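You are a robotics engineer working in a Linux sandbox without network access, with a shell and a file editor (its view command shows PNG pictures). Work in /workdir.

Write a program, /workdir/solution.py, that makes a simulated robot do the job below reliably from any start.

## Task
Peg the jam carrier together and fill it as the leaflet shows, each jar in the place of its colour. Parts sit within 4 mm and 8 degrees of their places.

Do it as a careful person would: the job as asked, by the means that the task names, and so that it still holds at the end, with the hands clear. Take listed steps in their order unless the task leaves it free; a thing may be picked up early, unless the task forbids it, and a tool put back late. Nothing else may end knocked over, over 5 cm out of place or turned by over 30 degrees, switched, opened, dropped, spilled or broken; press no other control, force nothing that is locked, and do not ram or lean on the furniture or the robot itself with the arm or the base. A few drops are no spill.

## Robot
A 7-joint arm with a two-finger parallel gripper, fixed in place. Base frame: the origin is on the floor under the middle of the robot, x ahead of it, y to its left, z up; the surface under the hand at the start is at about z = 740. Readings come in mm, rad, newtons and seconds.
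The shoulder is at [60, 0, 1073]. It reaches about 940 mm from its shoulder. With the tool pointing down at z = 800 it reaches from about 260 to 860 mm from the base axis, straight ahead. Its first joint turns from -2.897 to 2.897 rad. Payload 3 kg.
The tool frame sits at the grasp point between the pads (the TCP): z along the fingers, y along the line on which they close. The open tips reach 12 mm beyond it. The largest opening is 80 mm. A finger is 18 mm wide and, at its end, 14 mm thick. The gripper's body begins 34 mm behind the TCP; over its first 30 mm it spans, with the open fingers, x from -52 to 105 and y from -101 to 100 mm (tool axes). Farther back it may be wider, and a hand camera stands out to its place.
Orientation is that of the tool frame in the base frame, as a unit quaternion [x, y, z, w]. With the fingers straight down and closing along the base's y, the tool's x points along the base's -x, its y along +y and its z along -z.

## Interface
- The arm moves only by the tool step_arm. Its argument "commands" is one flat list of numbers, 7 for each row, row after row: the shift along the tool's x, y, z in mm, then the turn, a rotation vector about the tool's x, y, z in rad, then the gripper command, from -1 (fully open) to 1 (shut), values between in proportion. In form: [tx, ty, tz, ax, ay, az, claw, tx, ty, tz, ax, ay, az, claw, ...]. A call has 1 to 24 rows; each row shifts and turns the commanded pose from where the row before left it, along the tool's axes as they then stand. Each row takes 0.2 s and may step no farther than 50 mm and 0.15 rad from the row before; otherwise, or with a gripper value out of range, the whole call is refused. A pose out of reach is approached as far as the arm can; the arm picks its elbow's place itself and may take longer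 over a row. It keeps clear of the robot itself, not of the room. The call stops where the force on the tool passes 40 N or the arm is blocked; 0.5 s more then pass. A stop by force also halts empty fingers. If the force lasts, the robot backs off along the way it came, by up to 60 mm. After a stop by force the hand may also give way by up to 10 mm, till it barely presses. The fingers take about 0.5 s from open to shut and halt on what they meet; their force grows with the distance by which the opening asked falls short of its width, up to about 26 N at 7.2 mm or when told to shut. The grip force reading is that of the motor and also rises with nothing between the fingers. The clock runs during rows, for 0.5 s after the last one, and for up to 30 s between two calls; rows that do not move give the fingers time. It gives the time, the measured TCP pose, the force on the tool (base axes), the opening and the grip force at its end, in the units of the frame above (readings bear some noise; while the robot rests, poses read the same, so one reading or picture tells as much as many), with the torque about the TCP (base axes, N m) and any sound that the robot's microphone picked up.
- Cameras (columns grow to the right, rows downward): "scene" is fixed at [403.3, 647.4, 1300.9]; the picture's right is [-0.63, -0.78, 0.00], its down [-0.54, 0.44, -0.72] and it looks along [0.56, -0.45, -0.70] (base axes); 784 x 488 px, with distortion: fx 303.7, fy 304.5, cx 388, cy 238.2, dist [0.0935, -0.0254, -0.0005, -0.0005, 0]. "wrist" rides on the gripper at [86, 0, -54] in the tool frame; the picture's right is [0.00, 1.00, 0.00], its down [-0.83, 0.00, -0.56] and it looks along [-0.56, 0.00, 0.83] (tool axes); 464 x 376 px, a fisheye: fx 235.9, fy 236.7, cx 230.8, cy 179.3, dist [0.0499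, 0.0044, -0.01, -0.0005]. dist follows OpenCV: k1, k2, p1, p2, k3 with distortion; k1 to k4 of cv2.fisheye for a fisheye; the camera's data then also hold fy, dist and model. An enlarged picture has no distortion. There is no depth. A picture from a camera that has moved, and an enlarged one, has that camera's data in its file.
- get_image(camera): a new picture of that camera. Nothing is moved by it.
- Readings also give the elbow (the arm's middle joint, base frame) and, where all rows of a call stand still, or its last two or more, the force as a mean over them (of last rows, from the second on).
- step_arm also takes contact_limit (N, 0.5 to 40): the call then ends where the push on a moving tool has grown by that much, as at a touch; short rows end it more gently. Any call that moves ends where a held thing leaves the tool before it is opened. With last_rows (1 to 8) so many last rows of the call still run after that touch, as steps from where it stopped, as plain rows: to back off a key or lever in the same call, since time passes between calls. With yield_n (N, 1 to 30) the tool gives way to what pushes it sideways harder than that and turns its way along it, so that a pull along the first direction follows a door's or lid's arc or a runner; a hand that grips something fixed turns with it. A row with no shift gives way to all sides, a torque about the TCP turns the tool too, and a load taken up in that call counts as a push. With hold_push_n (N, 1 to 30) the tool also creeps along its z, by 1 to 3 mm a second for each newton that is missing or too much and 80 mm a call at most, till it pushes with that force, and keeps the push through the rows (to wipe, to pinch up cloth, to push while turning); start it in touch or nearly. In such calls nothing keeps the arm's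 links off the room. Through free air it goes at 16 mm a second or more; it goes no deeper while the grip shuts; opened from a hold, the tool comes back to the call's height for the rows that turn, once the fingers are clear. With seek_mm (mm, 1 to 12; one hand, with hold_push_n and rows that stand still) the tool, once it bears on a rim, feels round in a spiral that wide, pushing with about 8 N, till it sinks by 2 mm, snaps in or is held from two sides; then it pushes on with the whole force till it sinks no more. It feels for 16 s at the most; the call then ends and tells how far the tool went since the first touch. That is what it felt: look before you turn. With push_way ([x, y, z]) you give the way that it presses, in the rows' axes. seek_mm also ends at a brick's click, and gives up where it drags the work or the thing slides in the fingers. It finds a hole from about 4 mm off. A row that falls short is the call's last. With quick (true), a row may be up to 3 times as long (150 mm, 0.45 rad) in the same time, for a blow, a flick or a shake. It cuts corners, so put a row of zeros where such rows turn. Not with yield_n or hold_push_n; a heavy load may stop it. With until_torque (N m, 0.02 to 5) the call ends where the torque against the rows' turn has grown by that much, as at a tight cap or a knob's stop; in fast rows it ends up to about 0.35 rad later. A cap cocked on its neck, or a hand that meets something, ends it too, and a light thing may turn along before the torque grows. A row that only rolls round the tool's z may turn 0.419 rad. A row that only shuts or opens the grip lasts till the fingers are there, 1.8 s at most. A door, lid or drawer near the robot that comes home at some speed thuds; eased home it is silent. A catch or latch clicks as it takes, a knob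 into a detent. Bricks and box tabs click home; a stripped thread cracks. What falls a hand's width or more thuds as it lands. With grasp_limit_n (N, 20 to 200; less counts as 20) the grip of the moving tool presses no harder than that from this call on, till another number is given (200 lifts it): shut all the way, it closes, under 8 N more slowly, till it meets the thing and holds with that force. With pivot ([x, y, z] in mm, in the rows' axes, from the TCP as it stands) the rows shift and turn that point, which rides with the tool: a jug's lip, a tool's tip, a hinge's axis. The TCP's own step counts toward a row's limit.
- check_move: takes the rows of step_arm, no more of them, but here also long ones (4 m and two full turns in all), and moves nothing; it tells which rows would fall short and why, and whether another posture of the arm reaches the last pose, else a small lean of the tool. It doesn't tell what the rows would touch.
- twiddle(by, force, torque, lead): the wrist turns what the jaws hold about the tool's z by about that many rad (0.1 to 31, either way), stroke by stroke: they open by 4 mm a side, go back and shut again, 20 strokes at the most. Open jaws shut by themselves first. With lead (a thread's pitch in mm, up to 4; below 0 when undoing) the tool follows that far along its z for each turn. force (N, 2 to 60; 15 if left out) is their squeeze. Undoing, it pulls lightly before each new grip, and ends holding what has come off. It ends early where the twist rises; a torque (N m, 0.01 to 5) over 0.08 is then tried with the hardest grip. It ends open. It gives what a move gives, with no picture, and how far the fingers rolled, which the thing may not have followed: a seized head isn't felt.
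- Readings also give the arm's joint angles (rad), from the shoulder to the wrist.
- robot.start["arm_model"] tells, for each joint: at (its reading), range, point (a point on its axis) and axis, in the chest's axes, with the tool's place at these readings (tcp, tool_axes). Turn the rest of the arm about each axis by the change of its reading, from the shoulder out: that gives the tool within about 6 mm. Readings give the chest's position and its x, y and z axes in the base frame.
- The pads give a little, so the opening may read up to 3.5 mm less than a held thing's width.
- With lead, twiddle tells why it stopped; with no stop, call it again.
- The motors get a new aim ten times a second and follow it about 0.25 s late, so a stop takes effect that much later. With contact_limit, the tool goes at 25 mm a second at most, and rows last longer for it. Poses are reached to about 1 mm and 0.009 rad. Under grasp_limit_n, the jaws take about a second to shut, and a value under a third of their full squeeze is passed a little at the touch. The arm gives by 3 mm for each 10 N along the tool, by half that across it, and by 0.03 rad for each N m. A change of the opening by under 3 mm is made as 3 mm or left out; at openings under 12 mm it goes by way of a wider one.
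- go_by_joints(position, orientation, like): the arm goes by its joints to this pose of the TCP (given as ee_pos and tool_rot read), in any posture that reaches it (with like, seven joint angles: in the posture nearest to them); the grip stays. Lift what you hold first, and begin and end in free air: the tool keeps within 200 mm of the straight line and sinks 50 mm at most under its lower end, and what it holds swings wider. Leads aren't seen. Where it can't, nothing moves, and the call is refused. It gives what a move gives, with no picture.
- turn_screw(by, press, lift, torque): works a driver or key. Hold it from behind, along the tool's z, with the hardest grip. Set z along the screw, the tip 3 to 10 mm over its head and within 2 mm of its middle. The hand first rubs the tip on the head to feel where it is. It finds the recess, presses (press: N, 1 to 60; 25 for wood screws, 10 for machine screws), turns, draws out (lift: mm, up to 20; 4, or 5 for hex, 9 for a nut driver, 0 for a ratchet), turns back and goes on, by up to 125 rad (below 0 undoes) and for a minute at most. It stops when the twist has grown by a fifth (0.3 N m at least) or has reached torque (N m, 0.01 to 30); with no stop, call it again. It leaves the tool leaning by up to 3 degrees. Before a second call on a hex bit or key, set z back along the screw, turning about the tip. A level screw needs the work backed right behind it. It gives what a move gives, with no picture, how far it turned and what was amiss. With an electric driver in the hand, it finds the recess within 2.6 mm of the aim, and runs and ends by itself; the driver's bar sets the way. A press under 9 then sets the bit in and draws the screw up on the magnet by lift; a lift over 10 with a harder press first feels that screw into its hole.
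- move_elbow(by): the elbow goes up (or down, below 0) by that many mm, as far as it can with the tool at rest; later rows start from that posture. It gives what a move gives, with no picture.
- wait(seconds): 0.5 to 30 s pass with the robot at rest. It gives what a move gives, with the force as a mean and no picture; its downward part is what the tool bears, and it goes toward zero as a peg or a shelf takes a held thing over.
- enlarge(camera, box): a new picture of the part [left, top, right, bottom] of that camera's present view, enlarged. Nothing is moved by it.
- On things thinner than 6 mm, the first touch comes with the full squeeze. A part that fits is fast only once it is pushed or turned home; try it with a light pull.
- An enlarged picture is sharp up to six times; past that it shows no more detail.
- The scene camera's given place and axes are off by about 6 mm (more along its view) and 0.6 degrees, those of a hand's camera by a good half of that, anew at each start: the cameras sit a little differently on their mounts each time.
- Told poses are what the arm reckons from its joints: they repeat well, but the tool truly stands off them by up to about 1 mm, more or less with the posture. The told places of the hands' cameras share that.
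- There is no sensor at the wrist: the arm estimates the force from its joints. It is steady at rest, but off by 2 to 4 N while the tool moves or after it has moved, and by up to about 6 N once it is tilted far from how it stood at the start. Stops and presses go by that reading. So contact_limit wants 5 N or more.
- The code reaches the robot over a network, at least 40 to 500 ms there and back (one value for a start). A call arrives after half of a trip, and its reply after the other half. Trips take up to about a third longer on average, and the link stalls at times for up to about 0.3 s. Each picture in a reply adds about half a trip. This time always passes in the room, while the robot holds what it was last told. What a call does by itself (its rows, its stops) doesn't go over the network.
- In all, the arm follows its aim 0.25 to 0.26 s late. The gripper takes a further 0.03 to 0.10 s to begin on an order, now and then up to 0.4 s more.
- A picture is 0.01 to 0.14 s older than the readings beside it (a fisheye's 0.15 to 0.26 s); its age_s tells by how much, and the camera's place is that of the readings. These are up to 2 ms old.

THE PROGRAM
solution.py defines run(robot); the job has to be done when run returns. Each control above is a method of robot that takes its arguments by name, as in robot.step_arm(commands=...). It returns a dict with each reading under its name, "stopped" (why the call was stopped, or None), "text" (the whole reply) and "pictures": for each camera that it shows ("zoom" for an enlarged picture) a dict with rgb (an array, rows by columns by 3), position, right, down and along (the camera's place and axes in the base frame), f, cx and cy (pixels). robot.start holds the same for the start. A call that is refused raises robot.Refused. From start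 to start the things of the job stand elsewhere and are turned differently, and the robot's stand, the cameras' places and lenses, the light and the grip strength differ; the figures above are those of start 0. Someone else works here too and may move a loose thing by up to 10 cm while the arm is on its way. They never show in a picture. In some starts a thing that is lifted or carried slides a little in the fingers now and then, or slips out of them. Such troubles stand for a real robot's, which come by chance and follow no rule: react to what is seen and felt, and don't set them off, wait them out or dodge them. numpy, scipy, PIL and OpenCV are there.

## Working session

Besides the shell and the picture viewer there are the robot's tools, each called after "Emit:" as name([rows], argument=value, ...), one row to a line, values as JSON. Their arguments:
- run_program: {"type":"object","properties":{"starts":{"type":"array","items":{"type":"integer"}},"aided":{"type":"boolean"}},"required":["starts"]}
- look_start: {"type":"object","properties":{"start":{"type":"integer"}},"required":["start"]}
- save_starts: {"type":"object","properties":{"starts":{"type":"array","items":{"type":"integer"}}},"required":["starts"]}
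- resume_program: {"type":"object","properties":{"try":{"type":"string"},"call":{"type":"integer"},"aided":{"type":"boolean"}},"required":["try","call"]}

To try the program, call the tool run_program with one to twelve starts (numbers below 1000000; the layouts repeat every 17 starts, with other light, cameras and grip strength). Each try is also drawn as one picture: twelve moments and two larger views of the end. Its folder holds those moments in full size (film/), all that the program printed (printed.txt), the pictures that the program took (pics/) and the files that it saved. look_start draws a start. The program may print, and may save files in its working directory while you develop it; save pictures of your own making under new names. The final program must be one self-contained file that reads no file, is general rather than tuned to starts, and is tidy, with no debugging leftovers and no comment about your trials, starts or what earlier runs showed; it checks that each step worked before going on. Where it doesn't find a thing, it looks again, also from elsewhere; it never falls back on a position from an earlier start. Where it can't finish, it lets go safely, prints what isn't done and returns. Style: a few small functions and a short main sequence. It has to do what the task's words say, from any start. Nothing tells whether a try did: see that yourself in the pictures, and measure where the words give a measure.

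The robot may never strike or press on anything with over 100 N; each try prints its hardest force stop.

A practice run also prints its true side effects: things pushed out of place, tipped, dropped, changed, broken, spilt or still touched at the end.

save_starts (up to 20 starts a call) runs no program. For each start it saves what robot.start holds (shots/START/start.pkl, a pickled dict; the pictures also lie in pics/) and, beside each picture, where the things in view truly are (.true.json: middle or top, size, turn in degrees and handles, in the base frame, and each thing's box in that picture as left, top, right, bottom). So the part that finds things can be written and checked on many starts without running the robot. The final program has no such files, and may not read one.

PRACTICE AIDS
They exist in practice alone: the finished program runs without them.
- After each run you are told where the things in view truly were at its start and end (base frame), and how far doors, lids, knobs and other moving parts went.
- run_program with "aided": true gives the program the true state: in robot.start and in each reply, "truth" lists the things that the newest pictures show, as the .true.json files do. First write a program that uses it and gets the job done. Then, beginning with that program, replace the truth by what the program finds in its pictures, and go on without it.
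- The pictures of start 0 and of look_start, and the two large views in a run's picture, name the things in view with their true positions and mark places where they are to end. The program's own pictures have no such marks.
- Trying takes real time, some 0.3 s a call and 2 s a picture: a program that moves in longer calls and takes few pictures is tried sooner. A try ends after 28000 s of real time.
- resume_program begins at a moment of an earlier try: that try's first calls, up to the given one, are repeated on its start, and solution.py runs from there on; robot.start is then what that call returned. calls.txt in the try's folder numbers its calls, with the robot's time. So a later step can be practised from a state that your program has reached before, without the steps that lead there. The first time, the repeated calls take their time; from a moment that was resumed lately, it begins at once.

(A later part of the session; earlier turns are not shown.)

Emit:
run_program(starts=[67,68,69,70,71,72,73,74,75,76])

```text
start 67: the program ran to its end; ended at 1265 s after 829 calls; force stops 0; side effects: none; picture: runs/045_start67/film.png
truly, at the start (base frame, mm): carrier trough middle [552.0, 198.0, 770.0], turned -45.0 degrees; end board middle [247.0, 390.0, 826.0], turned -46.0 degrees; short divider middle [307.0, 328.0, 763.0], turned -46.0 degrees; end board middle [276.0, 360.0, 826.0], turned -46.0 degrees; short divider middle [335.0, 299.0, 763.0], turned -46.0 degrees; long divider middle [362.0, 270.0, 763.0], turned 44.0 degrees; handle bar middle [555.0, -8.0, 746.0], turned -57.0 degrees; peg middle [473.0, 611.0, 766.0], turned -98.0 degrees; peg middle [529.0, 643.0, 766.0], turned -29.0 degrees; peg middle [639.0,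 358.0, 766.0], turned 105.0 degrees; peg middle [291.0, 558.0, 766.0], turned 168.0 degrees; peg middle [694.0, 300.0, 766.0], turned -109.0 degrees; peg middle [672.0, 238.0, 766.0], turned -170.0 degrees; strawberry jam jar middle [754.0, 185.0, 773.0], turned 113.0 degrees; strawberry jam jar middle [894.0, 67.0, 773.0], turned -70.0 degrees; peach jam jar middle [760.0, 49.0, 773.0], turned 131.0 degrees
truly, at the end (base frame, mm): carrier trough middle [551.0, 160.0, 770.0], turned -79.0 degrees; end board middle [571.0, 52.0, 821.0], turned 101.0 degrees; short divider middle [557.0, 126.0, 782.0], turned -79.0 degrees; end board middle [530.0, 266.0, 821.0], turned -79.0 degrees; short divider middle [544.0, 194.0, 782.0], turned 101.0 degrees; long divider middle [551.0, 159.0, 782.0], turned 100.0 degrees; handle bar middle [551.0, 159.0, 877.0], turned -79.0 degrees; peg middle [484.0, 272.0, 769.0], turned -79.0 degrees; peg middle [528.0, 280.0, 889.0], turned -79.0 degrees; peg middle [572.0, 289.0, 769.0], turned 101.0 degrees; peg middle [574.0, 39.0, 889.0], turned -79.0 degrees; peg middle [530.0, 31.0, 769.0], turned 101.0 degrees; strawberry jam jar middle [504.0, 222.0, 797.0], turned 9.0 degrees; strawberry jam jar middle [571.0, 236.0, 797.0], turned 112.0 degrees; peach jam jar middle [517.0, 153.0, 797.0], turned 139.0 degrees; peach jam jar middle [586.0, 167.0, 797.0], turned 149.0 degrees
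18 The carrier is pegged together and filled.
18 END real 1761 calls 829

start 68: the program ran to its end; ended at 1539 s after 1189 calls; force stops 1, the hardest at 40 N; side effects: none; picture: runs/045_start68/film.png
truly, at the start (base frame, mm): carrier trough middle [583.0, 99.0, 770.0], turned -91.0 degrees; end board middle [522.0, 512.0, 826.0], turned -93.0 degrees; short divider middle [517.0, 426.0, 763.0], turned -93.0 degrees; end board middle [519.0, 470.0, 826.0], turned -93.0 degrees; short divider middle [515.0, 386.0, 763.0], turned -93.0 degrees; long divider middle [512.0, 346.0, 763.0], turned -3.0 degrees; handle bar middle [468.0, -191.0, 746.0], turned -91.0 degrees; peg middle [455.0, 286.0, 766.0], turned 53.0 degrees; peg middle [567.0, 595.0, 766.0], turned 44.0 degrees; peg middle [516.0, 276.0, 766.0], turned -154.0 degrees; peg middle [814.0, 412.0, 766.0], turned 160.0 degrees; peg middle [673.0, 276.0, 766.0], turned 144.0 degrees; peg middle [707.0, 307.0, 766.0], turned 98.0 degrees; strawberry jam jar middle [413.0, 83.0, 773.0], turned -170.0 degrees; strawberry jam jar middle [737.0, -208.0, 773.0], turned -100.0 degrees; peach jam jar middle [574.0, -198.0, 773.0], turned -63.0 degrees
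truly, at the end (base frame, mm): carrier trough middle [522.0, 95.0, 770.0], turned -88.0 degrees; end board middle [525.0, -15.0, 821.0], turned 92.0 degrees; short divider middle [524.0, 59.0, 782.0], turned -88.0 degrees; end board middle [519.0, 203.0, 821.0], turned -88.0 degrees; short divider middle [521.0, 129.0, 782.0], turned 92.0 degrees; long divider middle [522.0, 94.0, 782.0], turned 92.0 degrees; handle bar middle [522.0, 94.0, 877.0], turned -88.0 degrees; peg middle [481.0, -30.0, 769.0], turned -88.0 degrees; peg middle [518.0, 217.0, 889.0], turned -88.0 degrees; peg middle [473.0, 216.0, 769.0], turned 92.0 degrees; peg middle [563.0, 219.0, 769.0], turned 92.0 degrees; peg middle [526.0, -28.0, 889.0], turned 92.0 degrees; strawberry jam jar middle [485.0, 164.0, 797.0], turned 101.0 degrees; strawberry jam jar middle [555.0, 166.0, 797.0], turned -55.0 degrees; peach jam jar middle [487.0, 93.0, 797.0], turned -34.0 degrees; peach jam jar middle [557.0, 95.0, 797.0], turned -34.0 degrees
7 the short divider did not go in; trying again
18 The carrier is pegged together and filled.
18 END real 2635 calls 1189

start 69: the program ran to its end; ended at 1526 s after 960 calls; force stops 0; side effects: none; picture: runs/045_start69/film.png
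truly, at the start (base frame, mm): carrier trough middle [699.0, 295.0, 770.0], turned -39.0 degrees; end board middle [268.0, 467.0, 826.0], turned -41.0 degrees; short divider middle [333.0, 411.0, 763.0], turned -41.0 degrees; end board middle [300.0, 440.0, 826.0], turned -41.0 degrees; short divider middle [363.0, 385.0, 763.0], turned -41.0 degrees; long divider middle [393.0, 358.0, 763.0], turned 49.0 degrees; handle bar middle [548.0, 91.0, 746.0], turned -49.0 degrees; peg middle [511.0, 629.0, 766.0], turned -112.0 degrees; peg middle [550.0, 594.0, 766.0], turned -52.0 degrees; peg middle [480.0, 366.0, 766.0], turned -172.0 degrees; peg middle [248.0, 545.0, 766.0], turned 138.0 degrees; peg middle [596.0, 491.0, 766.0], turned 111.0 degrees; peg middle [523.0, 461.0, 766.0], turned -115.0 degrees; strawberry jam jar middle [929.0, -156.0, 773.0], turned -34.0 degrees; strawberry jam jar middle [807.0, -119.0, 773.0], turned -96.0 degrees; peach jam jar middle [665.0, 85.0, 773.0], turned -66.0 degrees
truly, at the end (base frame, mm): carrier trough middle [635.0, 237.0, 770.0], turned -67.0 degrees; end board middle [677.0, 136.0, 821.0], turned 113.0 degrees; short divider middle [648.0, 204.0, 782.0], turned -67.0 degrees; end board middle [594.0, 336.0, 821.0], turned -67.0 degrees; short divider middle [622.0, 268.0, 782.0], turned 113.0 degrees; long divider middle [635.0, 236.0, 782.0], turned -67.0 degrees; handle bar middle [635.0, 236.0, 877.0], turned -67.0 degrees; peg middle [546.0, 333.0, 769.0], turned 113.0 degrees; peg middle [682.0, 124.0, 889.0], turned 113.0 degrees; peg middle [640.0, 105.0, 769.0], turned -67.0 degrees; peg middle [587.0, 349.0, 889.0], turned -68.0 degrees; peg middle [724.0, 140.0, 769.0], turned -67.0 degrees;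 strawberry jam jar middle [576.0, 288.0, 797.0], turned 40.0 degrees; strawberry jam jar middle [641.0, 314.0, 797.0], turned 33.0 degrees; peach jam jar middle [603.0, 222.0, 797.0], turned -31.0 degrees; peach jam jar middle [668.0, 250.0, 797.0], turned 168.0 degrees
4 the arm stopped: stopped in row 3: the held thing left the tool; the commanded pose is now the measured one; trying again
18 Not seen in its place: peg
18 END real 2053 calls 960

start 70: the program ran to its end; ended at 1287 s after 784 calls; force stops 1, the hardest at 40 N; side effects: none; picture: runs/045_start70/film.png
truly, at the start (base frame, mm): carrier trough middle [521.0, 442.0, 770.0], turned -143.0 degrees; end board middle [172.0, 635.0, 826.0], turned -43.0 degrees; short divider middle [234.0, 576.0, 763.0], turned -43.0 degrees; end board middle [202.0, 606.0, 826.0], turned -43.0 degrees; short divider middle [264.0, 549.0, 763.0], turned -43.0 degrees; long divider middle [293.0, 521.0, 763.0], turned 47.0 degrees; handle bar middle [440.0, 235.0, 746.0], turned -44.0 degrees; peg middle [528.0, 644.0, 766.0], turned 153.0 degrees; peg middle [329.0, 736.0, 747.0], turned -79.0 degrees; peg middle [283.0, 735.0, 766.0], turned 46.0 degrees; peg middle [94.0, 653.0, 766.0], turned -39.0 degrees; peg middle [233.0, 389.0, 766.0], turned -29.0 degrees; peg middle [367.0, 803.0, 766.0], turned -146.0 degrees; strawberry jam jar middle [833.0, 168.0, 773.0], turned 28.0 degrees; strawberry jam jar middle [619.0, 109.0, 773.0], turned 171.0 degrees; peach jam jar middle [839.0, 13.0, 773.0], turned 60.0 degrees
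truly, at the end (base frame, mm): carrier trough middle [475.0, 392.0, 770.0], turned -50.0 degrees; end board middle [546.0, 308.0, 821.0], turned 130.0 degrees; short divider middle [498.0, 365.0, 782.0], turned -50.0 degrees; end board middle [406.0, 474.0, 821.0], turned -50.0 degrees; short divider middle [453.0, 418.0, 782.0], turned 130.0 degrees; long divider middle [476.0, 391.0, 782.0], turned -50.0 degrees; handle bar middle [440.0, 235.0, 746.0], turned -44.0 degrees; peg middle [588.0, 327.0, 769.0], turned 130.0 degrees; peg middle [329.0, 736.0, 747.0], turned -79.0 degrees; peg middle [520.0, 269.0, 769.0], turned -50.0 degrees; peg middle [367.0, 803.0, 766.0], turned -146.0 degrees; strawberry jam jar middle [457.0, 467.0, 797.0], turned 155.0 degrees; strawberry jam jar middle [404.0, 423.0, 797.0], turned 117.0 degrees; peach jam jar middle [839.0, 13.0, 773.0], turned 60.0 degrees; peach jam jar middle [835.0, 288.0, 773.0], turned 33.0 degrees; grape jam jar middle [494.0, 316.0, 797.0], turned 82.0 degrees
13 there is no clear way; trying again
13 there is no clear way; trying again
13 there is no clear way; trying again
13 there is no clear way. Not done: purple jar, orange jar, orange jar, handle, peg, peg.
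13 END real 1742 calls 784

start 71: the program ran to its end; ended at 1604 s after 889 calls; force stops 0; side effects: none; picture: runs/045_start71/film.png
truly, at the start (base frame, mm): carrier trough middle [306.0, 590.0, 770.0], turned -102.0 degrees; end board middle [-60.0, 482.0, 826.0], turned 1.0 degrees; short divider middle [26.0, 484.0, 763.0], turned 1.0 degrees; end board middle [-18.0, 483.0, 826.0], turned 1.0 degrees; short divider middle [66.0, 485.0, 763.0], turned 1.0 degrees; long divider middle [106.0, 485.0, 763.0], turned 91.0 degrees; handle bar middle [375.0, 382.0, 746.0], turned 172.0 degrees; peg middle [-38.0, 655.0, 766.0], turned 26.0 degrees; peg middle [25.0, 775.0, 766.0], turned -1.0 degrees; peg middle [163.0, 524.0, 766.0], turned 101.0 degrees; peg middle [-95.0, 672.0, 766.0], turned 22.0 degrees; peg middle [130.0, 749.0, 766.0], turned -152.0 degrees; peg middle [167.0, 615.0, 766.0], turned 43.0 degrees; strawberry jam jar middle [669.0, 608.0, 773.0], turned 52.0 degrees; strawberry jam jar middle [456.0, 481.0, 773.0], turned -178.0 degrees; peach jam jar middle [624.0, 515.0, 773.0], turned -77.0 degrees
truly, at the end (base frame, mm): carrier trough middle [341.0, 550.0, 770.0], turned -27.0 degrees; end board middle [439.0, 500.0, 821.0], turned 152.0 degrees; short divider middle [372.0, 534.0, 782.0], turned -27.0 degrees; end board middle [245.0, 600.0, 821.0], turned -27.0 degrees; short divider middle [310.0, 566.0, 782.0], turned 153.0 degrees; long divider middle [341.0, 550.0, 782.0], turned -27.0 degrees; handle bar middle [341.0, 550.0, 877.0], turned 153.0 degrees; peg middle [450.0, 493.0, 889.0], turned 153.0 degrees; peg middle [211.0, 567.0, 769.0], turned -28.0 degrees; peg middle [430.0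, 454.0, 769.0], turned 153.0 degrees; peg middle [232.0, 607.0, 889.0], turned 153.0 degrees; peg middle [253.0, 647.0, 769.0], turned 153.0 degrees; peg middle [471.0, 534.0, 769.0], turned 153.0 degrees; strawberry jam jar middle [262.0, 552.0, 797.0], turned 85.0 degrees; strawberry jam jar middle [295.0, 614.0, 797.0], turned -83.0 degrees; peach jam jar middle [325.0, 520.0, 797.0], turned -50.0 degrees
0 the arm stopped: stopped in row 3: the held thing left the tool; the commanded pose is now the measured one; trying again
11 the jar is not where it was; trying again
18 Not seen in its place: jar
18 END real 2092 calls 889

start 72: the program ran to its end; ended at 1583 s after 1010 calls; force stops 0; side effects: none; picture: runs/045_start72/film.png
truly, at the start (base frame, mm): carrier trough middle [535.0, 259.0, 770.0], turned -41.0 degrees; end board middle [200.0, 523.0, 826.0], turned -48.0 degrees; short divider middle [257.0, 459.0, 763.0], turned -48.0 degrees; end board middle [228.0, 492.0, 826.0], turned -48.0 degrees; short divider middle [284.0, 429.0, 763.0], turned -48.0 degrees; long divider middle [311.0, 400.0, 763.0], turned 42.0 degrees; handle bar middle [412.0, 204.0, 746.0], turned -44.0 degrees; peg middle [343.0, 346.0, 766.0], turned -80.0 degrees; peg middle [352.0, 631.0, 766.0], turned -138.0 degrees; peg middle [136.0, 560.0, 766.0], turned -44.0 degrees; peg middle [356.0, 724.0, 766.0], turned 125.0 degrees; peg middle [684.0, 293.0, 766.0], turned 7.0 degrees; peg middle [398.0, 374.0, 766.0], turned -12.0 degrees; strawberry jam jar middle [938.0, 115.0, 773.0], turned -51.0 degrees; strawberry jam jar middle [636.0, 54.0, 773.0], turned -43.0 degrees; peach jam jar middle [705.0, -104.0, 773.0], turned -129.0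 degrees
truly, at the end (base frame, mm): carrier trough middle [556.0, 285.0, 770.0], turned -69.0 degrees; end board middle [595.0, 183.0, 821.0], turned 111.0 degrees; short divider middle [569.0, 252.0, 782.0], turned -69.0 degrees; end board middle [518.0, 387.0, 821.0], turned -69.0 degrees; short divider middle [544.0, 318.0, 782.0], turned 111.0 degrees; long divider middle [556.0, 285.0, 782.0], turned 111.0 degrees; handle bar middle [557.0, 284.0, 877.0], turned 111.0 degrees; peg middle [554.0, 416.0, 769.0], turned -69.0 degrees; peg middle [470.0, 384.0, 769.0], turned 111.0 degrees; peg middle [136.0, 560.0, 766.0], turned -44.0 degrees; peg middle [601.0, 169.0, 889.0], turned -69.0 degrees; peg middle [642.0, 186.0, 769.0], turned 111.0 degrees; strawberry jam jar middle [563.0, 362.0, 797.0], turned 120.0 degrees; strawberry jam jar middle [498.0, 338.0, 797.0], turned -121.0 degrees; peach jam jar middle [523.0, 273.0, 797.0], turned -82.0 degrees; peach jam jar middle [588.0, 297.0, 797.0], turned -10.0 degrees
0 the trough is not where it was; trying again
7 the arm stopped: stopped in row 3: the held thing left the tool; the commanded pose is now the measured one; trying again
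17 the arm stopped: stopped in row 3: the held thing left the tool; the commanded pose is now the measured one; trying again
17 the fingers missed the peg; trying again
17 I find no way to take the peg; trying again
17 I find no way to take the peg; trying again
17 I find no way to take the peg; trying again
17 I find no way to take the peg. Not done: peg, peg.
17 END real 2062 calls 1009

start 73: the program ran to its end; ended at 1413 s after 1029 calls; force stops 0; side effects: none; picture: runs/045_start73/film.png
truly, at the start (base frame, mm): carrier trough middle [527.0, 265.0, 770.0], turned -49.0 degrees; end board middle [238.0, 496.0, 826.0], turned -50.0 degrees; short divider middle [293.0, 430.0, 763.0], turned -50.0 degrees; end board middle [265.0, 463.0, 826.0], turned -50.0 degrees; short divider middle [319.0, 399.0, 763.0], turned -50.0 degrees; long divider middle [344.0, 368.0, 763.0], turned 40.0 degrees; handle bar middle [438.0, 179.0, 746.0], turned -48.0 degrees; peg middle [543.0, 415.0, 766.0], turned -24.0 degrees; peg middle [580.0, 481.0, 766.0], turned -78.0 degrees; peg middle [608.0, 457.0, 766.0], turned 34.0 degrees; peg middle [421.0, 691.0, 766.0], turned 40.0 degrees; peg middle [269.0, 627.0, 766.0], turned -161.0 degrees; peg middle [644.0, 319.0, 766.0], turned 127.0 degrees; strawberry jam jar middle [600.0, 33.0, 773.0], turned 77.0 degrees; strawberry jam jar middle [838.0, 129.0, 773.0], turned -88.0 degrees; peach jam jar middle [822.0, -7.0, 773.0], turned -53.0 degrees
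truly, at the end (base frame, mm): carrier trough middle [543.0, 249.0, 770.0], turned -49.0 degrees; end board middle [614.0, 166.0, 821.0], turned 131.0 degrees; short divider middle [566.0, 222.0, 782.0], turned -49.0 degrees; end board middle [472.0, 332.0, 821.0], turned -49.0 degrees; short divider middle [521.0, 275.0, 782.0], turned 131.0 degrees; long divider middle [544.0, 249.0, 782.0], turned -50.0 degrees; handle bar middle [543.0, 249.0, 877.0], turned -49.0 degrees; peg middle [497.0, 372.0, 769.0], turned -49.0 degrees; peg middle [462.0, 342.0, 889.0], turned -50.0 degrees; peg middle [657.0, 184.0, 769.0], turned -49.0 degrees; peg middle [623.0, 156.0, 889.0], turned 131.0 degrees; peg middle [429.0, 313.0, 769.0], turned -49.0 degrees; peg middle [589.0, 126.0, 769.0], turned 131.0 degrees; strawberry jam jar middle [523.0, 325.0, 797.0], turned 85.0 degrees; strawberry jam jar middle [471.0, 281.0, 797.0], turned 42.0 degrees; peach jam jar middle [571.0, 271.0, 797.0], turned 2.0 degrees
10 the arm stopped: stopped in row 3: the held thing left the tool; the commanded pose is now the measured one; trying again
18 the arm stopped: stopped in row 3: the held thing left the tool; the commanded pose is now the measured one; trying again
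18 The carrier is pegged together and filled.
18 END real 2029 calls 1029

start 74: the program ran to its end; ended at 1434 s after 852 calls; force stops 0; side effects: none; picture: runs/045_start74/film.png
truly, at the start (base frame, mm): carrier trough middle [541.0, 354.0, 770.0], turned -43.0 degrees; end board middle [165.0, 613.0, 826.0], turned -44.0 degrees; short divider middle [226.0, 553.0, 763.0], turned -44.0 degrees; end board middle [195.0, 584.0, 826.0], turned -44.0 degrees; short divider middle [255.0, 525.0, 763.0], turned -44.0 degrees; long divider middle [283.0, 497.0, 763.0], turned 46.0 degrees; handle bar middle [465.0, 242.0, 746.0], turned -47.0 degrees; peg middle [398.0, 494.0, 766.0], turned 118.0 degrees; peg middle [288.0, 721.0, 766.0], turned 146.0 degrees; peg middle [405.0, 536.0, 766.0], turned -117.0 degrees; peg middle [142.0, 724.0, 766.0], turned 158.0 degrees; peg middle [480.0, 585.0, 766.0], turned 176.0 degrees; peg middle [464.0, 750.0, 766.0], turned -152.0 degrees; strawberry jam jar middle [691.0, 135.0, 773.0], turned -158.0 degrees; strawberry jam jar middle [857.0, 265.0, 773.0], turned -43.0 degrees; peach jam jar middle [601.0, 70.0, 773.0], turned -49.0 degrees
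truly, at the end (base frame, mm): carrier trough middle [521.0, 334.0, 770.0], turned -46.0 degrees; end board middle [596.0, 255.0, 821.0], turned 133.0 degrees; short divider middle [545.0, 309.0, 782.0], turned -46.0 degrees; end board middle [446.0, 413.0, 821.0], turned -46.0 degrees; short divider middle [497.0, 359.0, 782.0], turned 134.0 degrees; long divider middle [521.0, 334.0, 782.0], turned -46.0 degrees; handle bar middle [521.0, 334.0, 877.0], turned 134.0 degrees; peg middle [639.0, 276.0, 769.0], turned -46.0 degrees; peg middle [403.0, 392.0, 769.0], turned 134.0 degrees; peg middle [573.0, 214.0, 769.0], turned 134.0 degrees; peg middle [437.0, 422.0, 889.0], turned -46.0 degrees; peg middle [469.0, 454.0, 769.0], turned 134.0 degrees; peg middle [605.0, 246.0, 889.0], turned -47.0 degrees; strawberry jam jar middle [448.0, 361.0, 797.0], turned -32.0 degrees; strawberry jam jar middle [498.0, 409.0, 797.0], turned 113.0 degrees; peach jam jar middle [549.0, 358.0, 797.0], turned 97.0 degrees
18 The carrier is pegged together and filled.
18 END real 1919 calls 852

start 75: the program ran to its end; ended at 1364 s after 827 calls; force stops 0; side effects: none; picture: runs/045_start75/film.png
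truly, at the start (base frame, mm): carrier trough middle [443.0, 377.0, 770.0], turned -44.0 degrees; end board middle [130.0, 624.0, 826.0], turned -47.0 degrees; short divider middle [189.0, 561.0, 763.0], turned -47.0 degrees; end board middle [159.0, 593.0, 826.0], turned -47.0 degrees; short divider middle [216.0, 532.0, 763.0], turned -47.0 degrees; long divider middle [244.0, 503.0, 763.0], turned 43.0 degrees; handle bar middle [536.0, 449.0, 746.0], turned -45.0 degrees; peg middle [245.0, 751.0, 766.0], turned 25.0 degrees; peg middle [100.0, 681.0, 766.0], turned -112.0 degrees; peg middle [442.0, 607.0, 766.0], turned -65.0 degrees; peg middle [534.0, 573.0, 766.0], turned -88.0 degrees; peg middle [550.0, 499.0, 766.0], turned -148.0 degrees; peg middle [382.0, 830.0, 766.0], turned -145.0 degrees; strawberry jam jar middle [766.0, 326.0, 773.0], turned 169.0 degrees; strawberry jam jar middle [674.0, -43.0, 773.0], turned -119.0 degrees; peach jam jar middle [724.0, 101.0, 773.0], turned 56.0 degrees
truly, at the end (base frame, mm): carrier trough middle [443.0, 377.0, 770.0], turned -44.0 degrees; end board middle [522.0, 300.0, 821.0], turned 136.0 degrees; short divider middle [468.0, 352.0, 782.0], turned -44.0 degrees; end board middle [366.0, 453.0, 821.0], turned -44.0 degrees; short divider middle [418.0, 401.0, 782.0], turned 136.0 degrees; long divider middle [444.0, 376.0, 782.0], turned 136.0 degrees; handle bar middle [444.0, 377.0, 877.0], turned -45.0 degrees; peg middle [324.0, 431.0, 769.0], turned -44.0 degrees; peg middle [531.0, 291.0, 889.0], turned 136.0 degrees; peg middle [386.0, 495.0, 769.0], turned -44.0 degrees; peg middle [500.0, 259.0, 769.0], turned 136.0 degrees; peg middle [356.0, 463.0, 889.0], turned 136.0 degrees; strawberry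 jam jar middle [369.0, 401.0, 797.0], turned -79.0 degrees; strawberry jam jar middle [418.0, 450.0, 797.0], turned -89.0 degrees; peach jam jar middle [469.0, 402.0, 797.0], turned 83.0 degrees; peach jam jar middle [419.0, 352.0, 797.0], turned 5.0 degrees
18 The carrier is pegged together and filled.
18 END real 1852 calls 827

start 76: the program ran to its end; ended at 1795 s after 924 calls; force stops 0; side effects: none; picture: runs/045_start76/film.png
truly, at the start (base frame, mm): carrier trough middle [574.0, 272.0, 770.0], turned -142.0 degrees; end board middle [170.0, 534.0, 826.0], turned -43.0 degrees; short divider middle [233.0, 475.0, 763.0], turned -43.0 degrees; end board middle [201.0, 505.0, 826.0], turned -43.0 degrees; short divider middle [262.0, 448.0, 763.0], turned -43.0 degrees; long divider middle [291.0, 421.0, 763.0], turned 47.0 degrees; handle bar middle [397.0, 167.0, 746.0], turned 128.0 degrees; peg middle [593.0, 469.0, 766.0], turned 133.0 degrees; peg middle [425.0, 362.0, 766.0], turned -117.0 degrees; peg middle [499.0, 471.0, 766.0], turned -6.0 degrees; peg middle [130.0, 678.0, 766.0], turned 83.0 degrees; peg middle [465.0, 505.0, 766.0], turned -133.0 degrees; peg middle [421.0, 462.0, 766.0], turned 92.0 degrees; strawberry jam jar middle [596.0, 73.0, 773.0], turned -50.0 degrees; strawberry jam jar middle [739.0, -84.0, 773.0], turned -7.0 degrees; peach jam jar middle [708.0, 23.0, 773.0], turned -116.0 degrees
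truly, at the end (base frame, mm): carrier trough middle [487.0, 264.0, 770.0], turned -45.0 degrees; end board middle [564.0, 186.0, 821.0], turned 135.0 degrees; short divider middle [512.0, 239.0, 782.0], turned -45.0 degrees; end board middle [410.0, 341.0, 821.0], turned -45.0 degrees; short divider middle [462.0, 290.0, 782.0], turned 135.0 degrees; long divider middle [487.0, 265.0, 782.0], turned -45.0 degrees; handle bar middle [487.0, 264.0, 877.0], turned -45.0 degrees; peg middle [541.0, 145.0, 769.0], turned 135.0 degrees; peg middle [573.0, 176.0, 889.0], turned -45.0 degrees; peg middle [400.0, 351.0, 889.0], turned 135.0 degrees; peg middle [432.0, 383.0, 769.0], turned -45.0 degrees; peg middle [368.0, 320.0, 769.0], turned 135.0 degrees; strawberry jam jar middle [412.0, 289.0, 797.0], turned 91.0 degrees; strawberry jam jar middle [461.0, 339.0, 797.0], turned 45.0 degrees; peach jam jar middle [461.0, 238.0, 797.0], turned -88.0 degrees; peach jam jar middle [511.0, 289.0, 797.0], turned -87.0 degrees
18 The carrier is pegged together and filled.
18 END real 2441 calls 924
```

```bash
cd /workdir/dev; cp clean.py ../solution.py; cd ../runs; echo "== 70"; awk '/== STEP 13/,0' 045_start70/log.txt | cut -c1-220 | head -40; grep -n "site\|STEP 0" 045_start70/log.txt; echo "== 72"; awk '/== STEP 17/,0' 045_start72/log.txt | cut -c1-220 | head -60; grep -h "passed" 045_*/log.txt | cut -c1-250; grep INSPECT 045_start{69,71}/log.txt | cut -c1-700
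```

```text
== 70
== STEP 13 jar call 652 real 1476 clock 1048
  look jar purple [0.1 0.1 0.0 0.0 -0.0 0.0] 0.89 #129
PICK jar purple grip 4 cost 3.7 at [720.2 7.3] call 657
  hover 0.89 [-0.6 0.7 0.1] #130 
  width 53.7
  NOWAY [547.0 361.7 918.0] [-0.2 -0.5 -0.9] ['persist', 'install', 'g', 'insert']
!! there is no clear way; trying again
  BACK 0
 PUT at [720.0 112.6]
   hand [0.1 0.1 0.1 -0.0 -0.0 0.0] 0.74 #131
  look jar purple [0.6 -0.2 0.0 -0.0 -0.0 -0.1] 0.90 #132
PICK jar purple grip 4 cost 3.7 at [719.5 112.6] call 686
  hover 0.92 [-0.1 0.6 -0.2] #133 
  width 53.7
  NOWAY [547.0 361.7 918.0] [-0.2 -0.5 -0.9] ['persist', 'install', 'g', 'insert']
!! there is no clear way; trying again
  BACK 0
 PUT at [720.0 112.6]
   hand [-0.2 0.0 -0.5 -0.0 0.1 0.0] 0.75 #134
REVIEW
  look trough  [1.0 0.0 0.0 -0.0 0.0 -0.1] 0.69 #135
  look jar purple [0.5 0.0 0.0 -0.0 -0.0 -0.1] 0.89 #136
  look jar orange [0.7 0.4 0.0 0.0 -0.0 -0.0] 0.96 #137
  look jar orange [0.9 -0.6 0.0 -0.0 -0.0 0.0] 0.92 #138
  look jar purple [-0.4 -1.1 0.0 -0.0 0.0 -0.1] 0.84 #139
PICK jar purple grip 4 cost 3.7 at [719.8 113.7] call 727
  hover 0.93 [0.3 1.4 -0.4] #140 
  width 53.7
  NOWAY [547.6 360.8 918.0] [-0.2 -0.5 -0.9] ['persist', 'install', 'g', 'insert']
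!! there is no clear way; trying again
  BACK 0
 PUT at [720.7 111.8]
   hand [-0.2 0.2 -0.3 -0.0 0.0 0.0] 0.75 #141
  look jar purple [0.2 0.1 0.0 -0.0 -0.0 -0.0] 0.91 #142
PICK jar purple grip 4 cost 3.7 at [720.5 111.8] call 757
  hover 0.94 [-0.0 0.6 -0.7] #143 
  width 54.0
  NOWAY [547.6 360.8 918.0] [-0.2 -0.5 -0.9] ['persist', 'install', 'g', 'insert']
!! there is no clear way. Not done: purple jar, orange jar, orange jar, handle, peg, peg.
  BACK 0
2:== STEP 0 make_room call 42 real 206 clock 88
3:site [68.0 24.0 0.0 -0.0 -0.0 95.4]
== 72
== STEP 17 peg call 855 real 1802 clock 1339
  look peg  [1.4 0.1 0.0 -0.0 0.0 -0.9] 1.00 #170
PICK peg  grip 1 cost 1.1 at [354.9 726.0] call 860
  hover 0.99 [0.1 -0.4 0.5] #171 
  width 14.8
  stop: stopped in row 3: the held thing left the tool; the commanded pose is now the measured one [-0.3 1.9 0.0] call 872 
!! the arm stopped: stopped in row 3: the held thing left the tool; the commanded pose is now the measured one; trying again
REFIND peg
  likely chg [381.2 696.4 7.2]u-0.0 [381.2 696.4 7.2]u-0.0 [381.9 696.6 7.0]u-0.0 [381.9 696.6 7.0]u-0.0 #172
  examine 0.85 [381.8 696.7 747.2] u0.00 #173 3 call 889
  found [381.8 696.7 747.2] u0.00
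  look peg  [-0.0 1.4 0.4 1.1 0.0 -0.0] 0.83 #174
PICK peg  grip 8 cost 3.9 at [382.8 696.8] call 892
  hover 0.88 [0.0 1.7 -0.0] #175 
  width 14.0
   hand [0.1 -0.3 0.2 0.0 0.0 -0.0] 0.78 car [-0.6 -0.3 0.1] 0.75 at [20.8 0.1 90.5 0.0 0.0 0.1] F [-0.3 -0.4 0.7] #176
   hand [0.3 -0.6 0.5 0.0 0.1 0.0] 0.90 car [0.3 -0.2 -0.1] 0.82 at [19.4 0.8 25.1 0.1 0.1 0.2] F [-1.0 0.8 1.5] #177
   hand [0.4 -0.7 0.8 -0.0 0.1 0.0] 0.96 car [-0.1 -0.1 -0.0] 0.80 at [19.9 -0.5 26.2 -0.0 0.1 0.1] F [-0.6 1.0 0.3] #178
   hand [0.5 -0.6 0.8 -0.0 0.1 0.0] 0.96 car [0.1 0.3 0.2] 0.80 at [-0.3 -0.7 24.9 -0.0 0.1 -0.2] F [-0.9 -1.3 0.1] #179
   hand [0.6 -0.4 1.0 -0.0 0.1 0.1] 0.90 car [-0.3 -0.3 -0.2] 0.85 at [-0.2 -0.4 13.1 -0.1 0.1 0.1] F [-0.7 0.6 1.5] #180
   hand [0.7 -0.4 1.1 -0.0 0.1 0.0] 0.96 car [0.5 0.2 0.1] 0.85 at [0.2 0.6 -0.1 0.0 -0.4 0.1] F [-0.4 -0.1 0.5] #181
    car [-0.2 -0.0 -0.0] 0.81 at  F [-1.1 -0.1 -1.3] #182
  seated [0.1 0.1 -3.9] 0.93 #183
  stop: stopped in row 17: the force on the tool changed by as much as was asked; the commanded po [0.0 0.0 2.3] call 937 
!! the fingers missed the peg; trying again
REVIEW
  look trough  [0.8 0.5 0.0 -0.0 0.0 -0.1] 0.82 #184
  look peg  [1.5 6.6 0.0 -0.0 0.0 1.0] 0.98 #185
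  look peg  [-0.2 0.1 -0.0 -0.0 0.0 16.1] 0.27 #186
REFIND peg
  likely chg #187
  likely chg [137.6 487.6 23.3]u-0.0 #188
  examine 0.25 [148.8 465.0 769.7] u-0.25 #189 3 call 968
  likely 3 [789.6 431.7 26.1]u1.0 [826.8 372.6 7.0]u-0.0 [826.3 372.9 7.2]u0.0 [593.7 167.4 7.2]u0.0 #190
  examine 0.70 [796.0 434.7 764.0] u0.75 #191 3 call 987
  found [792.1 435.4 765.5] u0.72
  look peg  [0.6 1.1 0.5 1.2 -0.0 -1.2] 0.72 #192
!! I find no way to take the peg; trying again
  look peg  [-0.1 -0.2 -0.1 -0.1 0.0 0.1] 0.70 #193
!! I find no way to take the peg; trying again
  look peg  [0.0 0.1 0.0 -0.1 0.0 0.1] 0.70 #194
!! I find no way to take the peg; trying again
REVIEW
  look trough  [0.1 0.8 0.0 -0.0 0.0 -0.0] 0.71 #195
  look peg  [0.1 -0.1 0.1 0.1 -0.0 -0.1] 0.69 #196
  look peg  [-0.1 -0.1 -0.1 -0.1 0.0 0.1] 0.72 #197
!! I find no way to take the peg. Not done: peg, peg.
!! END real 2062 calls 1009
  stop: stopped in row 1: the force on the tool passed its limit at 40 N (the readings are from af [0.9 1.4 -0.5] call 674 ['insert', '<genexpr>', 'enter', 'advance']
  stop: stopped in row 3: the force on the tool passed its limit at 40 N (the readings are from af [-0.3 0.7 0.6] call 534 ['insert', '<genexpr>', 'enter', 'advance']
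045_start69/log.txt:INSPECT [0.2 -0.2 0.1](0.94) [1.0 0.1 0.1](0.85) [0.1 -0.2 1.4](0.63) [0.0 0.0 -7.0](0.78) [0.1 -0.0 1.2](0.61) [-0.0 0.0 1.3](0.78) [-0.2 -0.1 1.2](0.74) [-0.1 0.2 1.2](0.83) [0.2 0.0 -0.1](0.58) [0.2 0.1 0.0](0.86) [-0.0 0.5 -0.1](0.78) [0.9 0.5 -0.1](0.79) [-0.3 -0.8 0.0](0.71) [0.3 -0.7 -0.1](0.65) [0.7 -0.6 -0.1](0.72) [0.3 -0.2 -0.2](0.70) [-0.0 0.1 0.3](0.87) [0.2 0.0 -0.9](0.88) # [183, 184, 185]
045_start71/log.txt:INSPECT [0.2 0.1 0.1](0.91) [1.5 0.2 0.0](0.84) [-0.1 0.0 1.5](0.70) [-0.1 -0.0 1.3](0.78) [0.1 -0.0 0.8](0.66) [-0.1 0.0 0.4](0.72) [0.0 -0.1 1.4](0.62) [-0.1 0.2 1.5](0.71) [0.1 -0.1 0.4](0.71) [-0.5 0.6 -0.0](0.79) [0.6 1.2 -0.0](0.77) [4.0 -0.1 -0.1](0.68) [-1.9 -0.3 -0.0](0.69) [0.2 1.4 -0.1](0.67) [-0.1 0.1 -0.1](0.66) [0.1 -0.1 -0.2](0.71) [0.2 -0.3 0.3](0.79) [0.1 -0.1 -0.7](0.82) # [176, 177, 178]
```

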